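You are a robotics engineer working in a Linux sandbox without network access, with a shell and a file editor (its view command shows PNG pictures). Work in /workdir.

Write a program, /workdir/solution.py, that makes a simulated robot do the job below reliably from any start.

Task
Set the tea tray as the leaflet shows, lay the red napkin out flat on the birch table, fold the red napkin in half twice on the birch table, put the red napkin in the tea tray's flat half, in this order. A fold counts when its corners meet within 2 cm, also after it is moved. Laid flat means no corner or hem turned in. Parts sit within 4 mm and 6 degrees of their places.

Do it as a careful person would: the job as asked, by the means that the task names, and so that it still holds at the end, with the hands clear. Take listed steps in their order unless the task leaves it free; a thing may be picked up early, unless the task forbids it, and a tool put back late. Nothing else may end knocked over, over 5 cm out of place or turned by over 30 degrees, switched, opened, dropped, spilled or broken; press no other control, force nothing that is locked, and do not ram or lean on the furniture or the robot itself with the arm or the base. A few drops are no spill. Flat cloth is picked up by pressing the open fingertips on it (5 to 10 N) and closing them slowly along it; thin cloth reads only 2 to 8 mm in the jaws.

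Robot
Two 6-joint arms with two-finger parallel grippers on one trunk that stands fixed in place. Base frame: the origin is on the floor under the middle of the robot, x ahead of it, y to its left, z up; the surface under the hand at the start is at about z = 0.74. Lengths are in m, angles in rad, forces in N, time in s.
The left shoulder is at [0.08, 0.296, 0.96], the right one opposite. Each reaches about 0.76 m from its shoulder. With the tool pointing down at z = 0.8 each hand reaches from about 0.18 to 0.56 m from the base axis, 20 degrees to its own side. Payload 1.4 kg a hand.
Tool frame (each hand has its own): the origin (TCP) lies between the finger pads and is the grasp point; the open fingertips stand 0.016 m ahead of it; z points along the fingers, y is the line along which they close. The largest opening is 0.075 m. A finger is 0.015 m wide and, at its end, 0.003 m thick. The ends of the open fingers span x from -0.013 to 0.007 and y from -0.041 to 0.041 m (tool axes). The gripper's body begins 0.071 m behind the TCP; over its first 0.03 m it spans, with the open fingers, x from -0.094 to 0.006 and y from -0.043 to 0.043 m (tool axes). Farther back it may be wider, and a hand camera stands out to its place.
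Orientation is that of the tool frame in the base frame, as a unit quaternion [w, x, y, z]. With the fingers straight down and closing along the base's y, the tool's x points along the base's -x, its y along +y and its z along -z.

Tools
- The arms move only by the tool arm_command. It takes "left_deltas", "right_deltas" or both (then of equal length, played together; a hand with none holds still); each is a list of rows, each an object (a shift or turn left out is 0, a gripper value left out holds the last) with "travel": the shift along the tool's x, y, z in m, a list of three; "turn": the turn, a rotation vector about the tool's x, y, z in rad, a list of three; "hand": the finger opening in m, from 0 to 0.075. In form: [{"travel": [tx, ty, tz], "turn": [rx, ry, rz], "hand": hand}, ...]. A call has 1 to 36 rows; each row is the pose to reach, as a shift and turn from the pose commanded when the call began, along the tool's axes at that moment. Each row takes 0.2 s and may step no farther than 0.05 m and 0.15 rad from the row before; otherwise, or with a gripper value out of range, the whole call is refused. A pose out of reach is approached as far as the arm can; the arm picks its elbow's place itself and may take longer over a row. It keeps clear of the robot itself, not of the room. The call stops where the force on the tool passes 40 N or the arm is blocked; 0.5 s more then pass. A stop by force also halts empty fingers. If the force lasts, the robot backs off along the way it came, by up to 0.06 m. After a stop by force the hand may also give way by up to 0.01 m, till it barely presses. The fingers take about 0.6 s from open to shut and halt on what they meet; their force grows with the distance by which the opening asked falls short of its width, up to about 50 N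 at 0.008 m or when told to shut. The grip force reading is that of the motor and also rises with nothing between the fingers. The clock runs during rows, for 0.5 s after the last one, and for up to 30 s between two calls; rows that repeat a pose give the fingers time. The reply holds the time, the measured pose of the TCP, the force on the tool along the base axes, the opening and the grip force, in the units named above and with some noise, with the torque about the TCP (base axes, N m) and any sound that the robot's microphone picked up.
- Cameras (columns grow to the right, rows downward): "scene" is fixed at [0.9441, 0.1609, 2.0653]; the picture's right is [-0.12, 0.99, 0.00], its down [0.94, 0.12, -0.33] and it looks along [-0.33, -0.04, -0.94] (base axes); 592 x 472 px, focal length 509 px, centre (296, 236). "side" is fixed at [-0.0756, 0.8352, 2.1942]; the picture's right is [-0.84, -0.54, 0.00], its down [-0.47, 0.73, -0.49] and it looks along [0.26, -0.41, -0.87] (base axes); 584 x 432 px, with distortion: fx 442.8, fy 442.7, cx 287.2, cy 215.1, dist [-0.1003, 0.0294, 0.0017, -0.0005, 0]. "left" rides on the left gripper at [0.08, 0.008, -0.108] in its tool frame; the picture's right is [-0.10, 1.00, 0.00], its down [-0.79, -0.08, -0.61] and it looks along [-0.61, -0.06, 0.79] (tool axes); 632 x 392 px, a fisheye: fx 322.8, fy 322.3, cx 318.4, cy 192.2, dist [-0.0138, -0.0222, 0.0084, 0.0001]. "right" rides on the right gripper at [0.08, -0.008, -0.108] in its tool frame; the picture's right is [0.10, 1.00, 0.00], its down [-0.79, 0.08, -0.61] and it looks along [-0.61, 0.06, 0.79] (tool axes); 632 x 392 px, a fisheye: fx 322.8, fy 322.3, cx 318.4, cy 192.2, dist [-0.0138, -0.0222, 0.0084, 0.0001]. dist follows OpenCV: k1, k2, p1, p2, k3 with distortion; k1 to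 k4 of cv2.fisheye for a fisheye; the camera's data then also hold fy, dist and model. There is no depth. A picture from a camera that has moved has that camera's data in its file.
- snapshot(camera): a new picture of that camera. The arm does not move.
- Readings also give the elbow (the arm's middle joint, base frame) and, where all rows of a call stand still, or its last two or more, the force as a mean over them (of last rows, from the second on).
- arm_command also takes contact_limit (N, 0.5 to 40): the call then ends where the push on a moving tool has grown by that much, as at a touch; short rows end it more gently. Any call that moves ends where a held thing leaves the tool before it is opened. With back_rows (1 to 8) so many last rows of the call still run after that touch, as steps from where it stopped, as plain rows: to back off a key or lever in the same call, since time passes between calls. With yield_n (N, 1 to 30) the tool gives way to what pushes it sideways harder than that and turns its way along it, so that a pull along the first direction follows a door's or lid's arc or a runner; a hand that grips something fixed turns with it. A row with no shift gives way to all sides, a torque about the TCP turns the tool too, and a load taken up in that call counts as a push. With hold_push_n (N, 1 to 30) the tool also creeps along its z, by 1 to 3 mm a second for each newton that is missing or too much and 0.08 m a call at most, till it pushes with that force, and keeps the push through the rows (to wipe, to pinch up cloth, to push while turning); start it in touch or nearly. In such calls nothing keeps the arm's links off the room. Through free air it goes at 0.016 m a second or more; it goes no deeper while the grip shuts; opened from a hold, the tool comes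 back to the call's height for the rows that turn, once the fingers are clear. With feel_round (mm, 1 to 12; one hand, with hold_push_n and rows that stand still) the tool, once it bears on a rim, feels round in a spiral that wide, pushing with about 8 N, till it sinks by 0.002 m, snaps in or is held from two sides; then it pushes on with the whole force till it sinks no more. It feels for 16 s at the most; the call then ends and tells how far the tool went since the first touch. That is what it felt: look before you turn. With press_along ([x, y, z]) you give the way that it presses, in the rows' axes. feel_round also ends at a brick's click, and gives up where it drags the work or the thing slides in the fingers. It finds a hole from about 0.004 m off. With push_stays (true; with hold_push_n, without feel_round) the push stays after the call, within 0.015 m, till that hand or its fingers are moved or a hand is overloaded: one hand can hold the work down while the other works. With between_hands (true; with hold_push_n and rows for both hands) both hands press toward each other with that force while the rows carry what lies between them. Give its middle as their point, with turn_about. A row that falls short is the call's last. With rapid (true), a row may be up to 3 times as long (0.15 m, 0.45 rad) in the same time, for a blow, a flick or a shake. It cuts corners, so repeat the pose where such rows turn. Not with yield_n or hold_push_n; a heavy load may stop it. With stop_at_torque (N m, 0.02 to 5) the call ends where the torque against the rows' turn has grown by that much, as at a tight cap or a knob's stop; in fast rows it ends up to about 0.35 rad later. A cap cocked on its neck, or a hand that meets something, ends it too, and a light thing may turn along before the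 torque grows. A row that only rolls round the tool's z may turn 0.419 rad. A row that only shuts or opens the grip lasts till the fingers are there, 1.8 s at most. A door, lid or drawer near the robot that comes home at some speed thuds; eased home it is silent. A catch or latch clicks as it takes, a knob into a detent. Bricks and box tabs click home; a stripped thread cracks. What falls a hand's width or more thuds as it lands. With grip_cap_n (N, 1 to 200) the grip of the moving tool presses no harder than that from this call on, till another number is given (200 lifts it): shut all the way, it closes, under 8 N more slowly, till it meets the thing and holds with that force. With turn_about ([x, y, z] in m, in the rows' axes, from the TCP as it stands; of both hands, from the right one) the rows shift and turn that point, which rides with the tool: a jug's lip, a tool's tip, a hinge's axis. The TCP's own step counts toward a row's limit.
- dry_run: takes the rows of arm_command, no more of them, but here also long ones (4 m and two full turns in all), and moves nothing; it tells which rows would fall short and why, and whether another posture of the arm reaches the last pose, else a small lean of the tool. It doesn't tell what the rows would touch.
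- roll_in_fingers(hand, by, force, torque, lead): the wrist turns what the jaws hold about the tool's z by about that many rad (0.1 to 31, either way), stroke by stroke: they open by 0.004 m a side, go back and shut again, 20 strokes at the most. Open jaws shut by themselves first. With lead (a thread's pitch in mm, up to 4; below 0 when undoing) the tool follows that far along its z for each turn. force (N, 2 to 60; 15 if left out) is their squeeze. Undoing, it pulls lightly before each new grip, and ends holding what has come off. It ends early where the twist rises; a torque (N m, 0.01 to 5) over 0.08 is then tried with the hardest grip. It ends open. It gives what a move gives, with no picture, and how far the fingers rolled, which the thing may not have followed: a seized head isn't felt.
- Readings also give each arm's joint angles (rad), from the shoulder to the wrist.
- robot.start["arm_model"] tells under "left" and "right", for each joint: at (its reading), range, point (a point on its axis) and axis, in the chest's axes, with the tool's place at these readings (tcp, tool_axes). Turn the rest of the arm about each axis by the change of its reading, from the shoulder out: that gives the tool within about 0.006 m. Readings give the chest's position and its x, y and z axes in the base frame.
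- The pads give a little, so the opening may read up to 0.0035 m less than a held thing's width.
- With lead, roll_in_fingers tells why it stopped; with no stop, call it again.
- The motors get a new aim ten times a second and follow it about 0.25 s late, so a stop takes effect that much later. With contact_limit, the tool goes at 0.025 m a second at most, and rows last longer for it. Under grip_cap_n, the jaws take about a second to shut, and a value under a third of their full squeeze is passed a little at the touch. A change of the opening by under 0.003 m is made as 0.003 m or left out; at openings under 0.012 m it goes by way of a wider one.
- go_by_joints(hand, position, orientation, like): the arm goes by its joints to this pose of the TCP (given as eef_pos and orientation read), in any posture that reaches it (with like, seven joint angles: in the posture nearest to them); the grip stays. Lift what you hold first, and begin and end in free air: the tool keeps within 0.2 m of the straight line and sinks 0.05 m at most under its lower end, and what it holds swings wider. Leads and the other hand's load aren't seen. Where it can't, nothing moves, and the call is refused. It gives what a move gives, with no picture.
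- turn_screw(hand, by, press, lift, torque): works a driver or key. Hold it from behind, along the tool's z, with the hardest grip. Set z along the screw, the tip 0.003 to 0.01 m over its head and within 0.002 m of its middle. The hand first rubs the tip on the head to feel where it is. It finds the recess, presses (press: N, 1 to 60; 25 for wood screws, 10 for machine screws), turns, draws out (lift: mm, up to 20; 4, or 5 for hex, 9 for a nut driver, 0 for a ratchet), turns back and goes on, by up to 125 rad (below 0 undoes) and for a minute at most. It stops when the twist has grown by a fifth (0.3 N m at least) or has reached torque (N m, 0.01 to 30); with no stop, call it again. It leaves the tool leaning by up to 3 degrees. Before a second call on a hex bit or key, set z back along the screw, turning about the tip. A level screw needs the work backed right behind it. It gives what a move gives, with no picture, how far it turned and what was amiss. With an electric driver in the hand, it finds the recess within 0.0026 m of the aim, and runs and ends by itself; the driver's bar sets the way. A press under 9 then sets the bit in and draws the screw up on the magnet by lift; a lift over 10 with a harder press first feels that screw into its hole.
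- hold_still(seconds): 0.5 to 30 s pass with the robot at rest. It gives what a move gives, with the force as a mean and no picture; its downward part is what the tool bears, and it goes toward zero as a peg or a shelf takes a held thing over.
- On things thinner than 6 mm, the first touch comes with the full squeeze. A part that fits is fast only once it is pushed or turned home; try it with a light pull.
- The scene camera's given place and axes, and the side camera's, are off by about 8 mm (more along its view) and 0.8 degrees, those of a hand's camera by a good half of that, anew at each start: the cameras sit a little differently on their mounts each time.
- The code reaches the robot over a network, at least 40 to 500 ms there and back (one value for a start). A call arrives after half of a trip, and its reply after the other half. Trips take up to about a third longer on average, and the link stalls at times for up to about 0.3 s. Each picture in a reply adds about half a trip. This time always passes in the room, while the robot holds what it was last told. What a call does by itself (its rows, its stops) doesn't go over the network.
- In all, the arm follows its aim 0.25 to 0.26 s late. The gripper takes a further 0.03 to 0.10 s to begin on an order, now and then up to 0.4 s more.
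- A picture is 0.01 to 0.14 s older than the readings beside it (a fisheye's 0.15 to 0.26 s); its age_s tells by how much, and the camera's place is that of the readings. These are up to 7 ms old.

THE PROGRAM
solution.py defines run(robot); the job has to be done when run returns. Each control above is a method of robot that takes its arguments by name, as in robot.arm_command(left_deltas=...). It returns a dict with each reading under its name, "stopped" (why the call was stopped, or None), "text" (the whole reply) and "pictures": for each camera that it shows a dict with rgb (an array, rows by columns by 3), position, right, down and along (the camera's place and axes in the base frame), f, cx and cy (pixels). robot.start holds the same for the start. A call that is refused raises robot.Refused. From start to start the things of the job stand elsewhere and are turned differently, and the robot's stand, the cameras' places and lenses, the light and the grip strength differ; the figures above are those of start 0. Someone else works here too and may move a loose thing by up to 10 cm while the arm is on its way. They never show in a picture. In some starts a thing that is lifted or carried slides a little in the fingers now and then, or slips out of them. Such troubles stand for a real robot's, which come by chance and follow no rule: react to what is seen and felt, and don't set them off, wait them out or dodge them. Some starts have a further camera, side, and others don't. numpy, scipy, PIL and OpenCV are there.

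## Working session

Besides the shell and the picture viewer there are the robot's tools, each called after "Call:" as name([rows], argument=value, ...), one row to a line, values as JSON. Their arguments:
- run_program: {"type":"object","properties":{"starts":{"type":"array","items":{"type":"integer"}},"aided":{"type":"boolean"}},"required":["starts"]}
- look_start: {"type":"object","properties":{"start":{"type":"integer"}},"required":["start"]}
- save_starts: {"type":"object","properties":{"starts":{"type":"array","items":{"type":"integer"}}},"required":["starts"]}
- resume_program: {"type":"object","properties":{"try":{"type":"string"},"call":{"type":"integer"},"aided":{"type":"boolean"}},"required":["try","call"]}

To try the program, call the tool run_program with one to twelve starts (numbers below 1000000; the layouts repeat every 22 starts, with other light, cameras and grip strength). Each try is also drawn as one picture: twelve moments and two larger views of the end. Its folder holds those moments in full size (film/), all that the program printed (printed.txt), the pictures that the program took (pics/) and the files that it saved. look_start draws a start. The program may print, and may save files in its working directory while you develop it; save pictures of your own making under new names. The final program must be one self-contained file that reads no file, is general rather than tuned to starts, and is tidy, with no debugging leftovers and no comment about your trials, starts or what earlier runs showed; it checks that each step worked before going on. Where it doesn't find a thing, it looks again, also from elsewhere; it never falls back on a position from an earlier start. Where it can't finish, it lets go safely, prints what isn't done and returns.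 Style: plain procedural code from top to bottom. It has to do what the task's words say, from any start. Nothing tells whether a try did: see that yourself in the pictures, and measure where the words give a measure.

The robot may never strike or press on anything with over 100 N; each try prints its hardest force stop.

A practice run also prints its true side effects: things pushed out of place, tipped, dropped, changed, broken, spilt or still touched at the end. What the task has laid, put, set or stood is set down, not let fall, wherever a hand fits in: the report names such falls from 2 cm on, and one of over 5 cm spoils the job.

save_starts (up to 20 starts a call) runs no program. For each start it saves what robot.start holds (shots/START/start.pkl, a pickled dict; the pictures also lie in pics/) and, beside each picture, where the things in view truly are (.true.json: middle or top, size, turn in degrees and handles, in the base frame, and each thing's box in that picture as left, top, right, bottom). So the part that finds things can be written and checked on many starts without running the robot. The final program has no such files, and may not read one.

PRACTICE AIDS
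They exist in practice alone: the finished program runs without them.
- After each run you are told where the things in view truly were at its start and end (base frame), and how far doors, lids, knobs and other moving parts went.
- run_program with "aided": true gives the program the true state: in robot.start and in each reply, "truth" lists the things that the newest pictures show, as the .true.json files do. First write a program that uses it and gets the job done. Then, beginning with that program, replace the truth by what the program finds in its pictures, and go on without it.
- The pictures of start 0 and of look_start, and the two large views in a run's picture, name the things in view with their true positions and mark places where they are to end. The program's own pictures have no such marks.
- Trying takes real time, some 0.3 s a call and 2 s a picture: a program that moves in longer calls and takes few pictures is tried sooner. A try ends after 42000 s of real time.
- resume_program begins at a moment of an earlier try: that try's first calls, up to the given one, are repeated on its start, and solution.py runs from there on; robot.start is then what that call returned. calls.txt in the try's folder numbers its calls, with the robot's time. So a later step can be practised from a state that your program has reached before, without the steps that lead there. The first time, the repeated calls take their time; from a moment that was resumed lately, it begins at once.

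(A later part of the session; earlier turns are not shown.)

View /workdir/v/a.png

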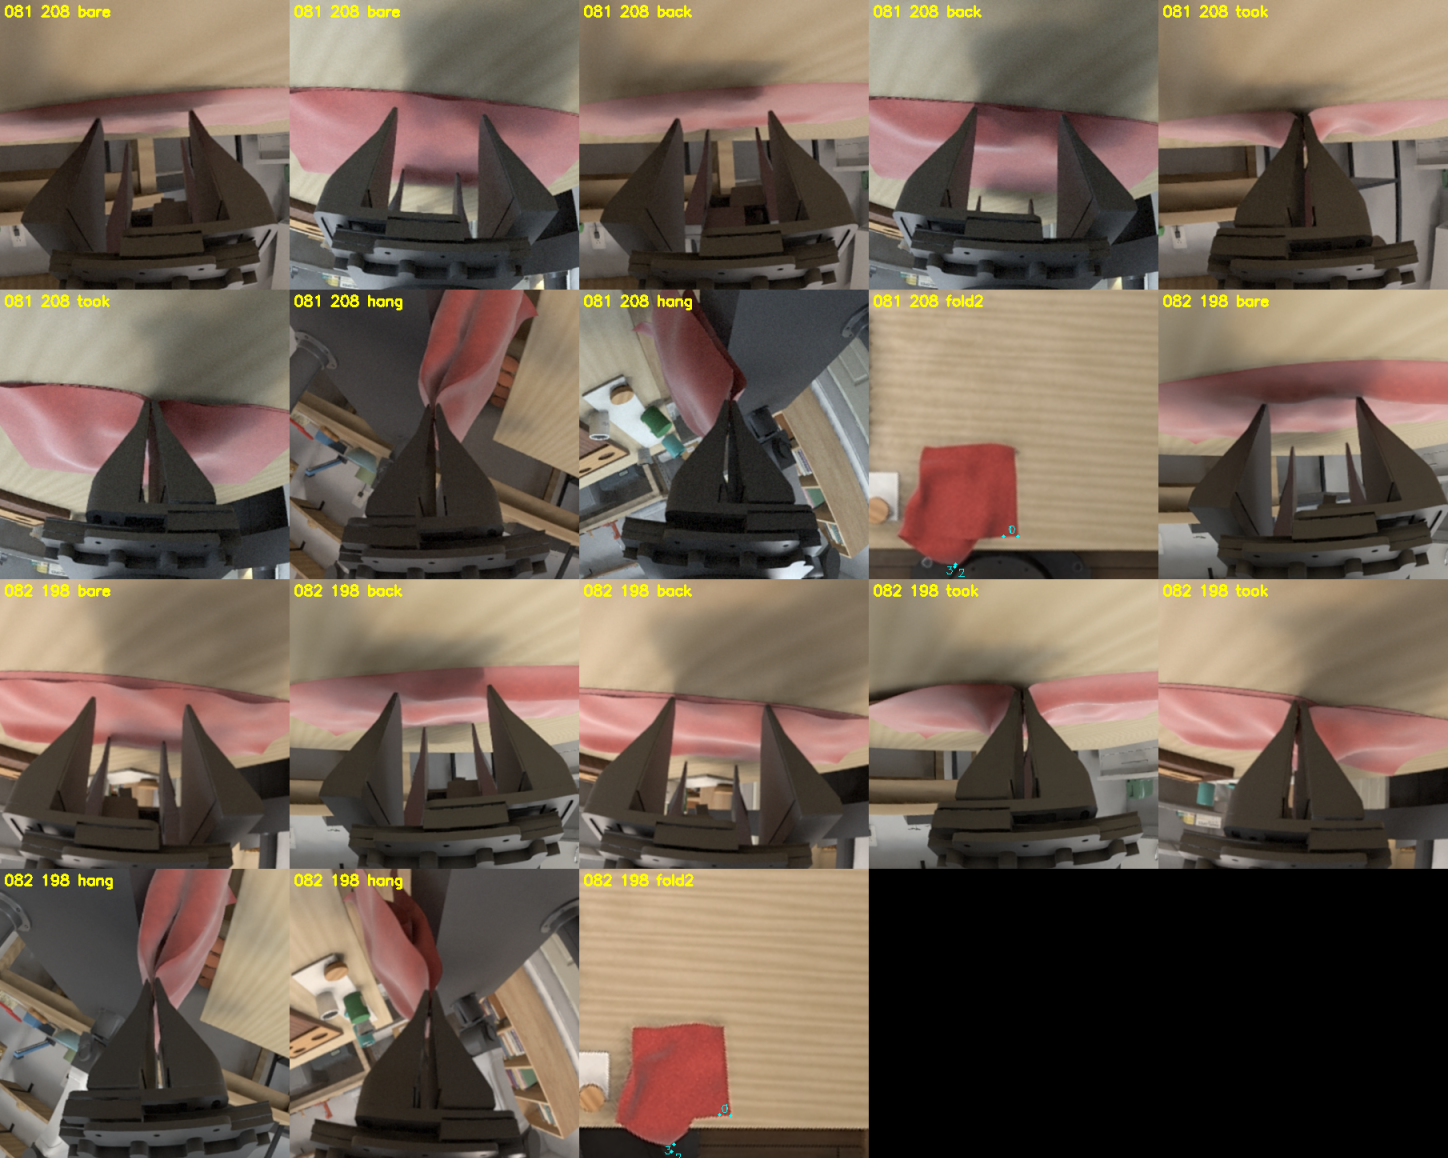

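```bash
cd /workdir; ls; wc -l src/*.py
```

```text
ba.py
ba2.py
ba3.py
ba4.py
ba5.py
build.py
cams.pkl
cl.py
corr.pkl
cs.py
dg.sh
dv.py
exp
fing.py
flats.pkl
ims.pkl
kin.py
lib.py
lib_old.py
o1.txt
o2.txt
old_d_parts.py
old_e_cloth.py
pics
pl.py
ps.py
runs
shots
solution.py
src
src_bak10
src_bak5
src_bak6
src_bak7
src_bak8
src_bak9
src_dev.py
start0
t1.py
t10.py
t11.py
t12.py
t13.py
t14.py
t15.py
t16.py
t17.py
t18.py
t19.py
t2.py
t20.py
t21.py
t22.py
t23.py
t24.py
t25.py
t26.py
t27.py
t28.py
t29.py
t3.py
t30.py
t31.py
t32.py
t33.py
t34.py
t35.py
t36.py
t37.py
t38.py
t39.py
t4.py
t40.py
t41.py
t42.py
t43.py
t44.py
t45.py
t46.py
t47.py
t48.py
t49.py
t5.py
t50.py
t51.py
t52.py
t53.py
t54.py
t55.py
t56.py
t57.py
t58.py
t59.py
t6.py
t60.py
t7.py
t8.py
t9.py
tl.py
v
vis.py
   281 src/a_base.py
   272 src/b_vision.py
   246 src/c_room.py
   590 src/d_parts.py
   136 src/e_cloth.py
   377 src/f_hands.py
   216 src/g_lay.py
   122 src/h_fold.py
  2240 total
```

```bash
cd /workdir; cat src/f_hands.py src/h_fold.py
```

```text
# ---------------------------------------------------------------- planning moves with cloth

PINCH = 0.055                              # the opening from which a pleat is taken up
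STROKE = 0.004                             # the opening with which cloth is stroked
STIFFNESS = np.array([340, 350, 350, 35, 18, 12])       # of the joints, in N m per rad
GIVE = 0.00015                             # of the links, in m per N


def fingertips(spot, azimuth, lean, level=0.0):
    """The tool's pose when its fingertips are `level` over a spot of the table."""
    axes = tool(azimuth, lean)
    return pose((spot[0], spot[1], TABLE_Z + level) - axes @ (np.clip(0.04 * lean, -0.006, 0.007), 0, TIP), axes)


TURNS, LEANS = (values.ravel() * DEG for values in np.meshgrid(np.arange(0, 360, 15), np.r_[-30:41:10, 48]))
SLIDING = 2 * np.maximum(np.abs(LEANS) - 12 * DEG, 0) ** 2       # the fault of fingers that slide as they press
BODY_POINTS = np.vstack([HAND_POINTS[HAND_POINTS[:, 2] < -0.02], box_corners((-0.08, -0.005), (-0.035, 0.035), (-0.2,))])
# Balls (x, y, z, radius) that hold a hand and its camera.
HAND_BALLS = np.vstack([(-0.003, 0, 0.002, 0.016), (-0.012, 0, -0.025, 0.025), (-0.028, 0, -0.052, 0.033),
                        np.c_[box_corners((-0.022, -0.066), (-0.018, 0.018), (-0.095,)), [0.032] * 4],
                        (-0.044, 0, -0.13, 0.045), (0.025, 0, -0.12, 0.015), (0.05, 0, -0.12, 0.015), (0.088, 0, -0.118, 0.025)])


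def arm_balls(w, hand, frames):
    """Balls that hold an arm from its elbow on, for each of many tool poses: their middles and radii."""
    arm = w["arms"][hand]
    swing, lift, elbow, bend = solve_joints(arm, frames).T[:4, :, None]
    out, pitch = np.c_[toward(arm["signs"][0] * swing[:, 0]), 0 * swing], bend + lift + elbow - np.pi / 2
    wrist = at_each(frames, arm["wrist"][None])[:, 0]
    knuckle = wrist - arm["link"] * (np.cos(pitch) * out - np.sin(pitch) * UP)
    elbow = (arm["base"] + arm["shoulder"][0] * out + arm["shoulder"][2] * UP
             + arm["upper"] * (np.sin(lift) * out + np.cos(lift) * UP))
    links = np.concatenate([np.linspace(elbow, knuckle, 6, axis=1), np.linspace(wrist, knuckle, 2, False, axis=1)], 1)
    return np.concatenate([links, at_each(frames, HAND_BALLS[:, :3])], 1), np.r_[[0.048] * 8, HAND_BALLS[:, 3]]


def apart_marks(w, frames):
    """Marks for how far the arms keep apart, with each of the left one's tool poses and each of the right one's."""
    (left, radii), (right, _) = (arm_balls(w, hand, np.array(frames[hand])) for hand in HANDS)
    gaps = cdist(left.reshape(-1, 3), right.reshape(-1, 3)).reshape(len(left), len(radii), len(right), len(radii))
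    return ((gaps - radii).min(3) - radii[:, None]).min(1) / 0.025 - 0.7


def pose_marks(w, hand, frames):
    """Marks for tool poses: 1 where the arm is well within its range and clear of things, below 0 where it isn't."""
    points = at_each(frames, BODY_POINTS)
    x, y, z = np.moveaxis(apply(inverse(on_table(w["places"]["table"])), points), -1, 0)
    leaflet, bench = np.max([-x, -0.18 - y, z - 0.28], 0).min(-1), np.maximum(y + TABLE[1] + 0.08, z - 0.2).min(-1)
    gaps = np.min([clearance(w, points), plate_clearance(points), leaflet, bench], 0)
    return np.minimum(np.minimum(joint_room(w, hand, frames) / 0.12, gaps / 0.012), 1)


TIP_POSES = np.array([fingertips((0, 0), turn + np.pi / 2, lean, -TABLE_Z) for turn, lean in zip(TURNS, LEANS)])


def tool_choices(w, hand, spot, closing=0.0, level=0.0, roll=(0, 0, 0), which=slice(None)):
    """Poses with the fingertips on a spot, for each lean and each turn from a closing direction; and their marks."""
    frames = pose(np.r_[spot, TABLE_Z + level], rot(roll) @ rot(closing * UP)) @ TIP_POSES[which]
    return frames, pose_marks(w, hand, frames) - 0.3 * LEANS[which] ** 2


def stances(w, spots, closings, faults, level=0.0, roll=(0, 0, 0)):
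    """The likeliest of each hand's tool choices, given their faults: indices, poses, and a mark for each pair.

    A hand with no spot stays where it is.
    """
    indices, frames, marks = {}, {}, {}
    for hand in HANDS:
        indices[hand], frames[hand], marks[hand] = np.zeros(1, int), aim(w, hand)[None], np.ones(1)
        if hand in spots:
            which = np.flatnonzero(faults[hand] < 1)
            poses, worth = tool_choices(w, hand, spots[hand], closings[hand], level, roll, which)
            best = np.argsort(faults[hand][which] - worth)[:max(1, min(40, np.sum(worth > 0)))]
            indices[hand], frames[hand], marks[hand] = which[best], poses[best], worth[best]
    return indices, frames, np.minimum(np.minimum.outer(marks["left"], marks["right"]), apart_marks(w, frames))


def reaching(w, hand, target):
    """A pose in the air, with the fingers pointed farther outward if the arm needs that."""
    tip = apply(target, UP * TIP)
    axis = unit(np.cross(tip - w["arms"][hand]["base"], UP))
    pitches = np.arange(0, 80, 5) * DEG
    poses = np.tile(pose(-tip) @ target, (len(pitches), 1, 1))
    poses[:, :3] = Rotation.from_rotvec(pitches[:, None] * axis).as_matrix() @ poses[:, :3]
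    poses[:, :3, 3] += tip
    return poses[(pose_marks(w, hand, poses) - 0.5 * pitches).argmax()]


def routes_of(w, starts, ends, turn, trail, steps):
    """Poses that take the hands from `starts` to `ends`, turning round each other by `turn`.

    A step is the share of the way, a shift along `trail` and a rise.
    """
    first, last = (np.mean([frame[:3, 3] for frame in frames.values()], 0) for frames in (starts, ends))
    return {hand: [starts[hand]] + [reaching(
        w, hand, pose(first + share * (last - first) + np.r_[ahead * trail, up], rot(share * turn * UP))
        @ between(pose(-first) @ starts[hand], inverse(pose(last, rot(turn * UP))) @ ends[hand], share))
        for share, ahead, up in steps] for hand in starts}


def route_mark(w, routes):
    """A mark for moving one or both hands through their lists of poses."""
    count = max(map(len, routes.values()))
    apart_mark = np.diag(apart_marks(w, {hand: routes.get(hand, [aim(w, hand)] * count) for hand in HANDS})).min()
    return min(apart_mark, *(pose_marks(w, hand, np.array(route)).min() for hand, route in routes.items()))


def plan_carry(w, spots, closings, choices, strictness, level=0.008):
    """The best way to take cloth at `spots` (one per hand) and bring it to one of `choices`.

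    A choice is its worth, the hands' spots and closing directions at the end, the cloth's turn, the direction in
    which it trails, the rotation vector by which the fingers are then tilted, and the steps of the route.
    `strictness` weighs the left and the right hand's keeping to their closing directions, and not twisting the cloth.
    Returns a mark and the routes.
    """
    askew = {hand: weight * wrapped(TURNS, np.pi) ** 2 + SLIDING for hand, weight in zip(HANDS, strictness)}
    twisted = strictness[2] * wrapped(TURNS - TURNS[:, None]) ** 2 + 0.05 * (LEANS - LEANS[:, None]) ** 2
    taken, firsts, taking = stances(w, spots, closings, askew)
    pairs = np.argwhere(taking > 0)
    best = (-np.inf, None)
    for worth, ends, directions, turn, trail, tilt, steps in sorted(choices, key=lambda choice: -choice[0]):
        if not len(pairs) or worth + taking.max() <= best[0]:
            break
        faults = {hand: (hand in spots) * (askew[hand][:, None] + twisted)[taken[hand]] for hand in HANDS}
        laid, lasts, laying = stances(w, ends, directions, {hand: faults[hand].min(0) for hand in ends}, level, tilt)
        left, right = (faults[hand][:, laid[hand]][pairs[:, side]] for side, hand in enumerate(HANDS))
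        worths = worth - (left[:, :, None] + right[:, None]) / 2
        hopes = worths + np.minimum(taking[taking > 0][:, None, None], np.where(laying > 0, laying, -np.inf))
        for _ in range(3):
            pair, *last = where = np.unravel_index(hopes.argmax(), hopes.shape)
            if hopes[where] <= best[0]:
                break
            routes = routes_of(w, *({hand: frames[hand][picks[HANDS.index(hand)]] for hand in spots}
                                    for frames, picks in ((firsts, pairs[pair]), (lasts, last))), turn, trail, steps)
            mark = route_mark(w, routes)
            if mark > 0 and min(hopes[where], worths[where] + mark) > best[0]:
                best = (min(hopes[where], worths[where] + mark), routes)
            alike = [abs(wrapped(TURNS[taken[hand][pairs[:, side]]] - TURNS[taken[hand][pairs[pair, side]]])) < 0.8
                     for side, hand in enumerate(HANDS)]
            hopes[alike[0] & alike[1]] = -np.inf
    return best


def plan_slide(w, paths, closings=None):
    """The best routes for sliding fingertips through lists of spots on the table, and a mark for them.

    `closings` gives the direction in which the fingers are to close at each spot.
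    """
    count, frames, marks = max(map(len, paths.values())), {}, {}
    faults = SLIDING / 2 + 0.1 * LEANS ** 2 + bool(closings) * wrapped(TURNS, np.pi) ** 2
    for hand in HANDS:
        frames[hand], marks[hand] = np.tile(aim(w, hand), (count, 1, 1, 1)), np.ones(1)
        if hand in paths:
            poses, worths = zip(*(tool_choices(w, hand, *stop) for stop in zip(paths[hand], closings or [0] * count)))
            worth = np.min(worths, 0)
            worth = np.where(worth > -0.1, 0.1 * worth + np.minimum(worth, 0.5) - faults, -np.inf)
            best = np.argsort(-worth)[:60]
            frames[hand], marks[hand] = np.array(poses)[:, best], worth[best]
    gaps = np.min([apart_marks(w, {hand: frames[hand][stop] for hand in HANDS}) for stop in range(count)], 0)
    pairs = np.minimum(np.where(gaps > 0, gaps, -np.inf), np.minimum.outer(*marks.values())) + 0.01 * np.add.outer(*marks.values())
    picks = dict(zip(HANDS, np.unravel_index(pairs.argmax(), pairs.shape)))
    return pairs.max(), {hand: list(frames[hand][:, picks[hand]]) for hand in paths}


def go_high(w, targets, width, level=TRAVEL_Z):
    """Take hands to their poses by the high route: together, or one by one where they might meet. True if they are there."""
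    for way in ((1, 0, 0), (0, 1, 0.5), (1, 1, 1), None):
        routes = {hand: high_route(w, hand, target, level) for hand, target in targets.items()}
        turns = [list(routes)]
        if len(routes) > 1:
            marks = np.minimum(apart_marks(w, {hand: [aim(w, hand)] + routes[hand] for hand in HANDS}), 2)
            orders = [np.diag(marks), np.r_[marks[:, 0], marks[-1]], np.r_[marks[0], marks[:, -1]]]
            turns = [turns, [["left"], ["right"]], [["right"], ["left"]]][np.argmax([order.mean() for order in orders])]
        if all([move_hands(w, {hand: routes[hand] for hand in turn}, grips={hand: width for hand in turn}, rest=1)
                for turn in turns]):
            return True
        for hand in targets if way else ():
            outward = np.multiply(way, (1, np.sign(w["arms"][hand]["base"][1]), 1))
            move(w, hand, shifted(aim(w, hand), 0.04 * outward), speed=0.08)
    return False


# ---------------------------------------------------------------- handling cloth

def settle(w, hands=HANDS):
    come_to_rest(w)
    w["commanded"].update({hand: read_pose(w, hand) for hand in hands})


def tip_of(frame):
    return apply(frame, UP * TIP)


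def has_cloth(w, hand):
    return 0.0009 < opening(w, hand) < 0.02


def cloth_shift(w, view, red, spot):
    """How far the cloth round a spot lies from where a map has it, as a picture shows it; also how well that fits."""
    xs, ys = map_axes(w)
    row, column = int((spot[0] - xs[0]) / CELL), int((spot[1] - ys[0]) / CELL)
    seen = np.pad(red_map(w, view), 100)[row + 60:row + 141, column + 60:column + 141]
    known = np.pad(red, 100)[row + 35:row + 166, column + 35:column + 166]
    fits = cv2.matchTemplate(known, seen, cv2.TM_CCORR) / max(1, np.abs(seen).sum())
    shifts = -grid((25 * CELL, CELL), (25 * CELL, CELL))
    best = np.argmax(fits.ravel() - np.linalg.norm(shifts, axis=1))
    return shifts[best], fits.ravel()[best]


def hover(w, targets, red, width, smooth=False):
    """Bring the fingertips over their poses on the cloth. Returns the poses as corrected by a look, or None if the
    cloth isn't as the map has it. A `smooth` napkin's outline tells each hand exactly where it is."""
    if not go_high(w, {hand: shifted(target, 0.06 * UP) for hand, target in targets.items()}, width):
        return None
    come_to_rest(w)
    targets, hems = dict(targets), hems_of(napkin_outline(w, red))
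    for hand, target in targets.items():
        view = look(w, hand, *[hems] * smooth)
        shift, fits = cloth_shift(w, view, red, tip_of(target))
        print("  cloth shift", hand, np.round(shift * 1000), round(float(fits), 2), round(overlap(w, view, red), 2))  #DBG
        if fits < 0.7 or smooth and overlap(w, view, red) < 0.6:
            return None
        targets[hand] = target if smooth else shifted(target, np.r_[shift, 0])
    for level in (0.025, 0.011)[:1 + smooth]:
        if not move_hands(w, {hand: [shifted(target, level * UP)] for hand, target in targets.items()}, 0.04):
            return None
        settle(w, targets)
    return targets


def overlap(w, view, red):
    """The share of the napkin, in a picture or on a map, on which the two agree."""
    seen = red_map(w, view)
    either = (seen * red != 0) & (np.maximum(seen, red) > 0)
    return np.sum(either & (seen == red)) / max(1, either.sum())


def pressing(w, hand, frame, force):
    """The pose to ask for so that fingertips that touch the table in a pose press straight down on it."""
    arm = w["arms"][hand]
    q = solve_joints(arm, frame)
    heights = np.array([tip_of(forward(arm, q + step)[0])[2] for step in 1e-4 * np.eye(7, 6)])
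    bent = forward(arm, q - force * (heights[:6] - heights[6]) / 1e-4 / STIFFNESS)[0]
    return shifted(bent @ inverse(forward(arm, q)[0]) @ frame, -GIVE * force * UP)


def press(w, targets, forces):
    """Press fingertips on the cloth, from just over it. Returns the poses in which they touch it."""
    touching = dict(targets)
    print("  above", {hand[0]: np.round((tip_of(hand_pose(w, hand)) - tip_of(targets[hand])) * 1000, 1) for hand in targets})  #DBG
    for share in (0.5, 1, 1):
        move_hands(w, {hand: [pressing(w, hand, frame, share * forces[hand])] for hand, frame in touching.items()},
                   0.03, rest=2)
        for hand, frame in touching.items():
            rise = tip_of(hand_pose(w, hand))[2] + GIVE * share * forces[hand] - tip_of(frame)[2]
            touching[hand] = shifted(frame, rise * UP)
        print("  press", {hand[0]: (np.round((tip_of(hand_pose(w, hand)) - tip_of(targets[hand])) * 1000, 1), w["reading"][hand + "_ft_force"][2], round(float(np.arcsin(hand_pose(w, hand)[2, 1]) / DEG), 1)) for hand in targets})  #DBG
    return touching


def pinch(w, touching, drifts):
    """Close pressing fingertips slowly along the cloth. The hands move by `drifts` as they close."""
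    pressed, wide = {hand: aim(w, hand) for hand in touching}, {hand: opening(w, hand) for hand in touching}
    for share in np.r_[np.linspace(0, 1, 8)[1:], 1]:
        play(w, {hand: [shifted(frame, share * drifts[hand])] for hand, frame in pressed.items()},
             {hand: (1 - share) * wide[hand] for hand in touching}, grip_cap_n=200)
    print("  pinch", {hand[0]: (opening(w, hand), np.round((tip_of(hand_pose(w, hand)) - tip_of(touching[hand])) * 1000, 1)) for hand in touching})  #DBG
    move_hands(w, {hand: [shifted(frame, drifts[hand] + 0.003 * UP)] for hand, frame in touching.items()}, 0.05)


def withdraw(w, hands, width=0.02):
    """Open the fingers a little and draw them back from the cloth."""
    play(w, {hand: [aim(w, hand)] * 2 for hand in hands}, {hand: max(width, opening(w, hand)) for hand in hands})
    routes = {}
    for hand in hands:
        ways = unit(np.linspace(-aim(w, hand)[:3, 2], UP + (0.4, 0, 0), 6))
        frames = near_poses(aim(w, hand), 0.05 * ways)
        routes[hand] = [frames[np.argmax(np.minimum(pose_marks(w, hand, frames), 0.5) - 0.02 * np.arange(6))]]
    move_hands(w, routes, speed=0.06)
    settle(w, hands)


def let_down(w, hands, trail, width=0.04):
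    """Let go of a crease: the finger on the side where the cloth trails stays, the other one moves away over the table."""
    shares, paths = np.linspace(0, 1, 6)[1:], {}
    for hand in hands:
        closing = aim(w, hand)[:3, 1]
        away = np.r_[-np.sign(closing[:2] @ trail) * closing[:2], abs(closing[2])]
        paths[hand] = [shifted(aim(w, hand), share * width / 2 * away) for share in shares]
    play(w, paths, {hand: shares * width for hand in hands})
    withdraw(w, hands)


def open_on_table(w, hand, outward=(0, 0)):
    """Let a pleat go by opening the fingers while they press on it, which spreads it out again."""
    here, shares = aim(w, hand), np.r_[np.zeros(7), np.linspace(0, 1, 5)]
    play(w, {hand: [shifted(here, np.r_[outward, 0] * share) for share in shares]}, {hand: shares * PINCH},
         hold_push_n=4, press_along=(-here[2, :3]).tolist())


def take_cloth(w, red, routes, forces, width=PINCH, smooth=False, give=0):
    """Pinch the cloth where the routes begin. True if each hand holds it; else it is left lying."""
    middle = np.mean([tip_of(route[0]) for route in routes.values()], 0)
    drifts = {hand: give * unit(middle - tip_of(route[0])) for hand, route in routes.items()}
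    targets = hover(w, {hand: shifted(route[0], -drifts[hand]) for hand, route in routes.items()}, red, width, smooth)
    if targets is None:
        return False
    pinch(w, press(w, targets, forces), drifts)
    if holding(w, routes):
        return True
    for hand in routes:
        open_on_table(w, hand)
    withdraw(w, list(routes))
    return False


def slide(w, red, options, closings=None):
    """Press fingertips on the cloth and slide it along the table. Of the `options`, each a list of spots per hand,
    an early one that is well within reach is taken. With `closings` the fingers are open. True if it was done."""
    plans = [plan_slide(w, paths, closings) for paths in options]
    mark, routes = plans[np.argmax([plan[0] - 0.03 * rank for rank, plan in enumerate(plans)])]
    print("  slide", round(mark, 2), describe(routes), {h[0]: np.round(table_coords(w, [apply(p, UP * TIP)[:2] for p in r]), 2).tolist() for h, r in routes.items()})  #DBG
    width = OPEN if closings else STROKE
    targets = mark > -np.inf and hover(w, {hand: route[0] for hand, route in routes.items()}, red, width)
    if not targets or not move_hands(w, {hand: [shifted(targets[hand], 0.006 * UP)] for hand in routes}, 0.04):
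        return False
    for hand, route in routes.items():
        lagging = route[:-1] + [shifted(route[-1], 0.01 * unit(route[-1][:3, 3] - route[-2][:3, 3]))]
        routes[hand] = [shifted(step, (aim(w, hand) - route[0])[:3, 3]) for step in lagging]
    length = sum(max(apart(*route[leg:leg + 2])[0] for route in routes.values()) for leg in range(len(lagging) - 1))
    paths = rows_along(routes, max(0.04, length / 5))
    done = play(w, {hand: routes[hand][:1] * 7 + path[:29] for hand, path in paths.items()}, hold_push_n=3)
    withdraw(w, list(routes), width)
    return done


def span(w, where):
    return np.subtract(*(apply(where(w, hand), UP * TIP) for hand in HANDS))


def pull_taut(w, routes, lag):
    """Part the hands till the cloth holds them back by `lag`; returns the routes, kept that far apart."""
    settle(w)
    for _ in range(7):
        step = 0.007 * unit(span(w, aim))
        move_hands(w, {hand: [shifted(aim(w, hand), side * step)] for hand, side in zip(HANDS, (1, -1))}, 0.05, rest=3)
        if np.linalg.norm(span(w, aim)) - np.linalg.norm(span(w, hand_pose)) > lag or not holding(w, HANDS):
            break
    planned = np.subtract(*(apply(routes[hand][-1], UP * TIP) for hand in HANDS))
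    step = (unit(planned) * np.linalg.norm(span(w, aim)) - planned) / 2
    print("  taut", _, np.round(np.linalg.norm([span(w, aim), span(w, hand_pose), planned], axis=1) * 1000))  #DBG
    return {hand: [shifted(frame, side * step) for frame in routes[hand]] for hand, side in zip(HANDS, (1, -1))}


def holding(w, hands):
    return all(has_cloth(w, hand) for hand in hands)


def carry(w, routes, speed, lag=0):
    """Follow routes with the cloth, pulling it taut at their highest step. True if it was held all the way.

    If it slips from one hand, the other still lays it down.
    """
    top = 1 + max(range(len(routes["left" if "left" in routes else "right"])),
                  key=lambda index: round(min(apply(route[index], UP * TIP)[2] for route in routes.values()), 2) + index * 1e-4)
    done = move_hands(w, {hand: route[1:top] for hand, route in routes.items()}, speed, rest=2)
    routes = {hand: route[top:] for hand, route in routes.items()}
    if lag and holding(w, routes):
        routes = pull_taut(w, routes, lag)
    shot(w, "hang", list(routes))  #DBG
    for _ in range(3):
        if move_hands(w, routes, 0.8 * speed, rest=2):
            return done and holding(w, routes)
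        done, routes = False, {hand: route[-1:] for hand, route in routes.items()}
    return False


# ---------------------------------------------------------------- folding

BITE = 0.018                               # a pleat reaches this far up between the fingers
HANG = SIDE / 2 - BITE                     # how far the hems hang below the fingertips


def lifted_to(far):
    """Steps that lift cloth by its crease till it hangs free, and carry it to `far` from where it is to end."""
    high = HANG + 0.035
    return [(0, 0, 0.4 * high), (0, 0, 0.8 * high)] + [(share, share * far, high) for share in (0.25, 0.5, 0.75, 1)]


def first_fold_places(w):
    """Ways to lay the first fold: the crease is drawn toward the robot's left, and some way on so that no hem stays
    rolled under. Each is (worth, the crease's middle, the direction across it, trailing sign, tip-over, steps)."""
    steps = lifted_to(0.2) + [(1, 0.19, HANG + 0.01), (1, 0.12, 0.075), (1, 0.055, 0.01), (1, 0, 0)]
    places = []
    for ahead, aside, across in grid((0.08, 0.02), (0.09, 0.03), (15 * DEG, 15 * DEG)) + (0.16, -0.25, -60 * DEG):
        middle = table_spot(w, ahead, aside)
        things, edges = free_room(w, rim_of(middle + 0.04 * toward(across), across, (SIDE / 4 + 0.04, SIDE / 2)))
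        if things > 0.005 and edges > -0.07:
            worth = crease_mark(w, middle, across + np.pi / 2, SIDE / 4 - 0.01)
            worth += 0.5 * aside - 5 * max(0, 0.025 - things) - 3 * max(0, 0.01 - edges)
            places.append((worth, middle - (SIDE / 4 - BITE) * toward(across), across, 1, 35 * DEG, steps))
    return places


def second_fold_places(w):
    """Ways to lay the second fold: it is drawn up over the table's near edge, which sweeps all four layers back."""
    places = []
    for ahead, aside, across, tip_over in grid((0.03, 0.015), (0.06, 0.03), (15 * DEG, 15 * DEG), (20 * DEG, 20 * DEG)):
        ahead, across, tip_over = ahead + 0.15, across + 15 * DEG, tip_over + 10 * DEG
        crease = table_spot(w, ahead, aside - 0.24)
        things, edges = free_room(w, rim_of(crease - (SIDE / 4 - BITE) * toward(across), across, (SIDE / 4, SIDE / 4)))
        behind = min(0.045 + SIDE / 4 * np.sin(across), table_spot(w, 0, aside - 0.24)[0] - PLATE[0] - 0.022)
        far = (ahead + behind) / np.cos(across)
        if things > 0.01 and behind > 0.02 + SIDE / 4 * np.sin(across):
            worth = 0.2 * tip_over - across + 2 * aside - 10 * max(0, 0.005 - edges) - 5 * max(0, 0.04 - things)
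            steps = lifted_to(far) + [(1, far, HANG - 0.03), (1, 0.02, 0.02), (1, 0, 0)]
            places.append((worth, crease, across, -1, tip_over, steps))
    return places


def middle_line(middles, first, inset):
    """The hands' spots on the line from the middle of a side to the middle of the opposite one."""
    left, right = middles[first], middles[first - 2]
    along = unit(left - right)
    return {"left": left - inset[0] * along, "right": right + inset[1] * along}


def plan_fold(w, lines, places):
    """The best way to fold along one of `lines` (the hands' spots on it) onto one of `places`: a mark and the routes."""
    plans = []
    for spots in lines:
        along = spots["left"] - spots["right"]
        closing, reach = bearing(along) - np.pi / 2, np.linalg.norm(along) / 2
        choices = [(worth, crease_spots(middle, across, reach), {hand: across for hand in HANDS},
                    wrapped(across - closing), sign * toward(across), tipped(across, sign * tip_over), steps)
                   for worth, middle, across, sign, tip_over, steps in places]
        plans.append(plan_carry(w, spots, {hand: closing for hand in HANDS}, choices, (30, 30, 3)))
    return max(plans, key=lambda plan: plan[0])


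def fold(w, red, lines, places, forces, lag):
    """Lift the napkin by a middle line and lay it down with both halves trailing. True if that went as planned."""
    mark, routes = plan_fold(w, lines, places)
    print("  fold", round(mark, 2), routes and describe(routes))  #DBG
    if not routes or not take_cloth(w, red, routes, forces, smooth=True):
        return False
    done = carry(w, routes, 0.1, lag)
    w["crease"] = [tip_of(hand_pose(w, hand))[:2] for hand in HANDS]
    let_down(w, HANDS, (tip_of(routes["left"][-2]) - tip_of(routes["left"][-1]))[:2])
    return done


def first_fold(w, red, outline):
    lines = [middle_line(side_middles(outline), first, (0.018, 0.018)) for first in range(4)]
    return fold(w, red, lines, first_fold_places(w), {"left": 8, "right": 8}, 0.012)


def creased_side(w, outline):
    """Which side of the folded napkin is the crease that the hands last held."""
    return np.linalg.norm(side_middles(outline) - np.mean(w["crease"], 0), axis=1).argmin()


def second_fold(w, red, outline):
    line = middle_line(side_middles(outline), creased_side(w, outline), (0.012, 0.006))
    return fold(w, red, [line], second_fold_places(w), {"left": 10, "right": 16}, 0)


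# ---------------------------------------------------------------- putting the napkin in the tray

def tray_places(w, inward, inset, high):
    """Ways to draw the folded napkin by its closed corner over the tray's near right corner into the flat half."""
    tray = w["places"]["tray"]
    trail = tray[2] - 135 * DEG
    steps = [(0, 0, 0.5 * high), (0.3, 0.08, high), (1, 0.27, high), (1, 0.2, high), (1, 0.1, 0.7 * high), (1, 0.03, 0.02), (1, 0, 0)]
    places = []
    for short in (0, 0.008, 0.016):
        corner = apply(on_table(tray), (TRAY_INSIDE[0] - 0.014 - short, INSERT_EDGE - 0.014 - short, 0))[:2]
        places += [(-20 * short - 0.3 * np.linalg.norm(tilt), {"left": corner + inset * toward(trail)}, {"left": trail + np.pi / 2},
                    wrapped(trail - inward), toward(trail), tilt, steps)
                   for tilt in (tipped(trail + np.pi / 2, angle * DEG) for angle in (0, 15, 30))]
    return places


def put_in_tray(w, red, outline, inset=0.025, high=0.07, force=5):
    corners = four_corners(outline)
    closed = np.linalg.norm(corners - w["crease"][0], axis=1).argmin()
    inward = unit(corners[closed - 2] - corners[closed])
    mark, routes = plan_carry(w, {"left": corners[closed] + inset * inward}, {"left": bearing(inward) + np.pi / 2},
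                              tray_places(w, bearing(inward), inset, high), (30, 30, 3), TRAY_FLOOR + 0.005)
    print("  to tray", round(mark, 2), routes and describe(routes))  #DBG
    if not routes or not take_cloth(w, red, routes, {"left": force}, OPEN, True):
        return False
    shot(w, "taken", ["left"])  #DBG
    done = carry(w, routes, 0.08)
    shot(w, "laid", ["left"])  #DBG
    withdraw(w, ["left"], 0.035)
    return done
```

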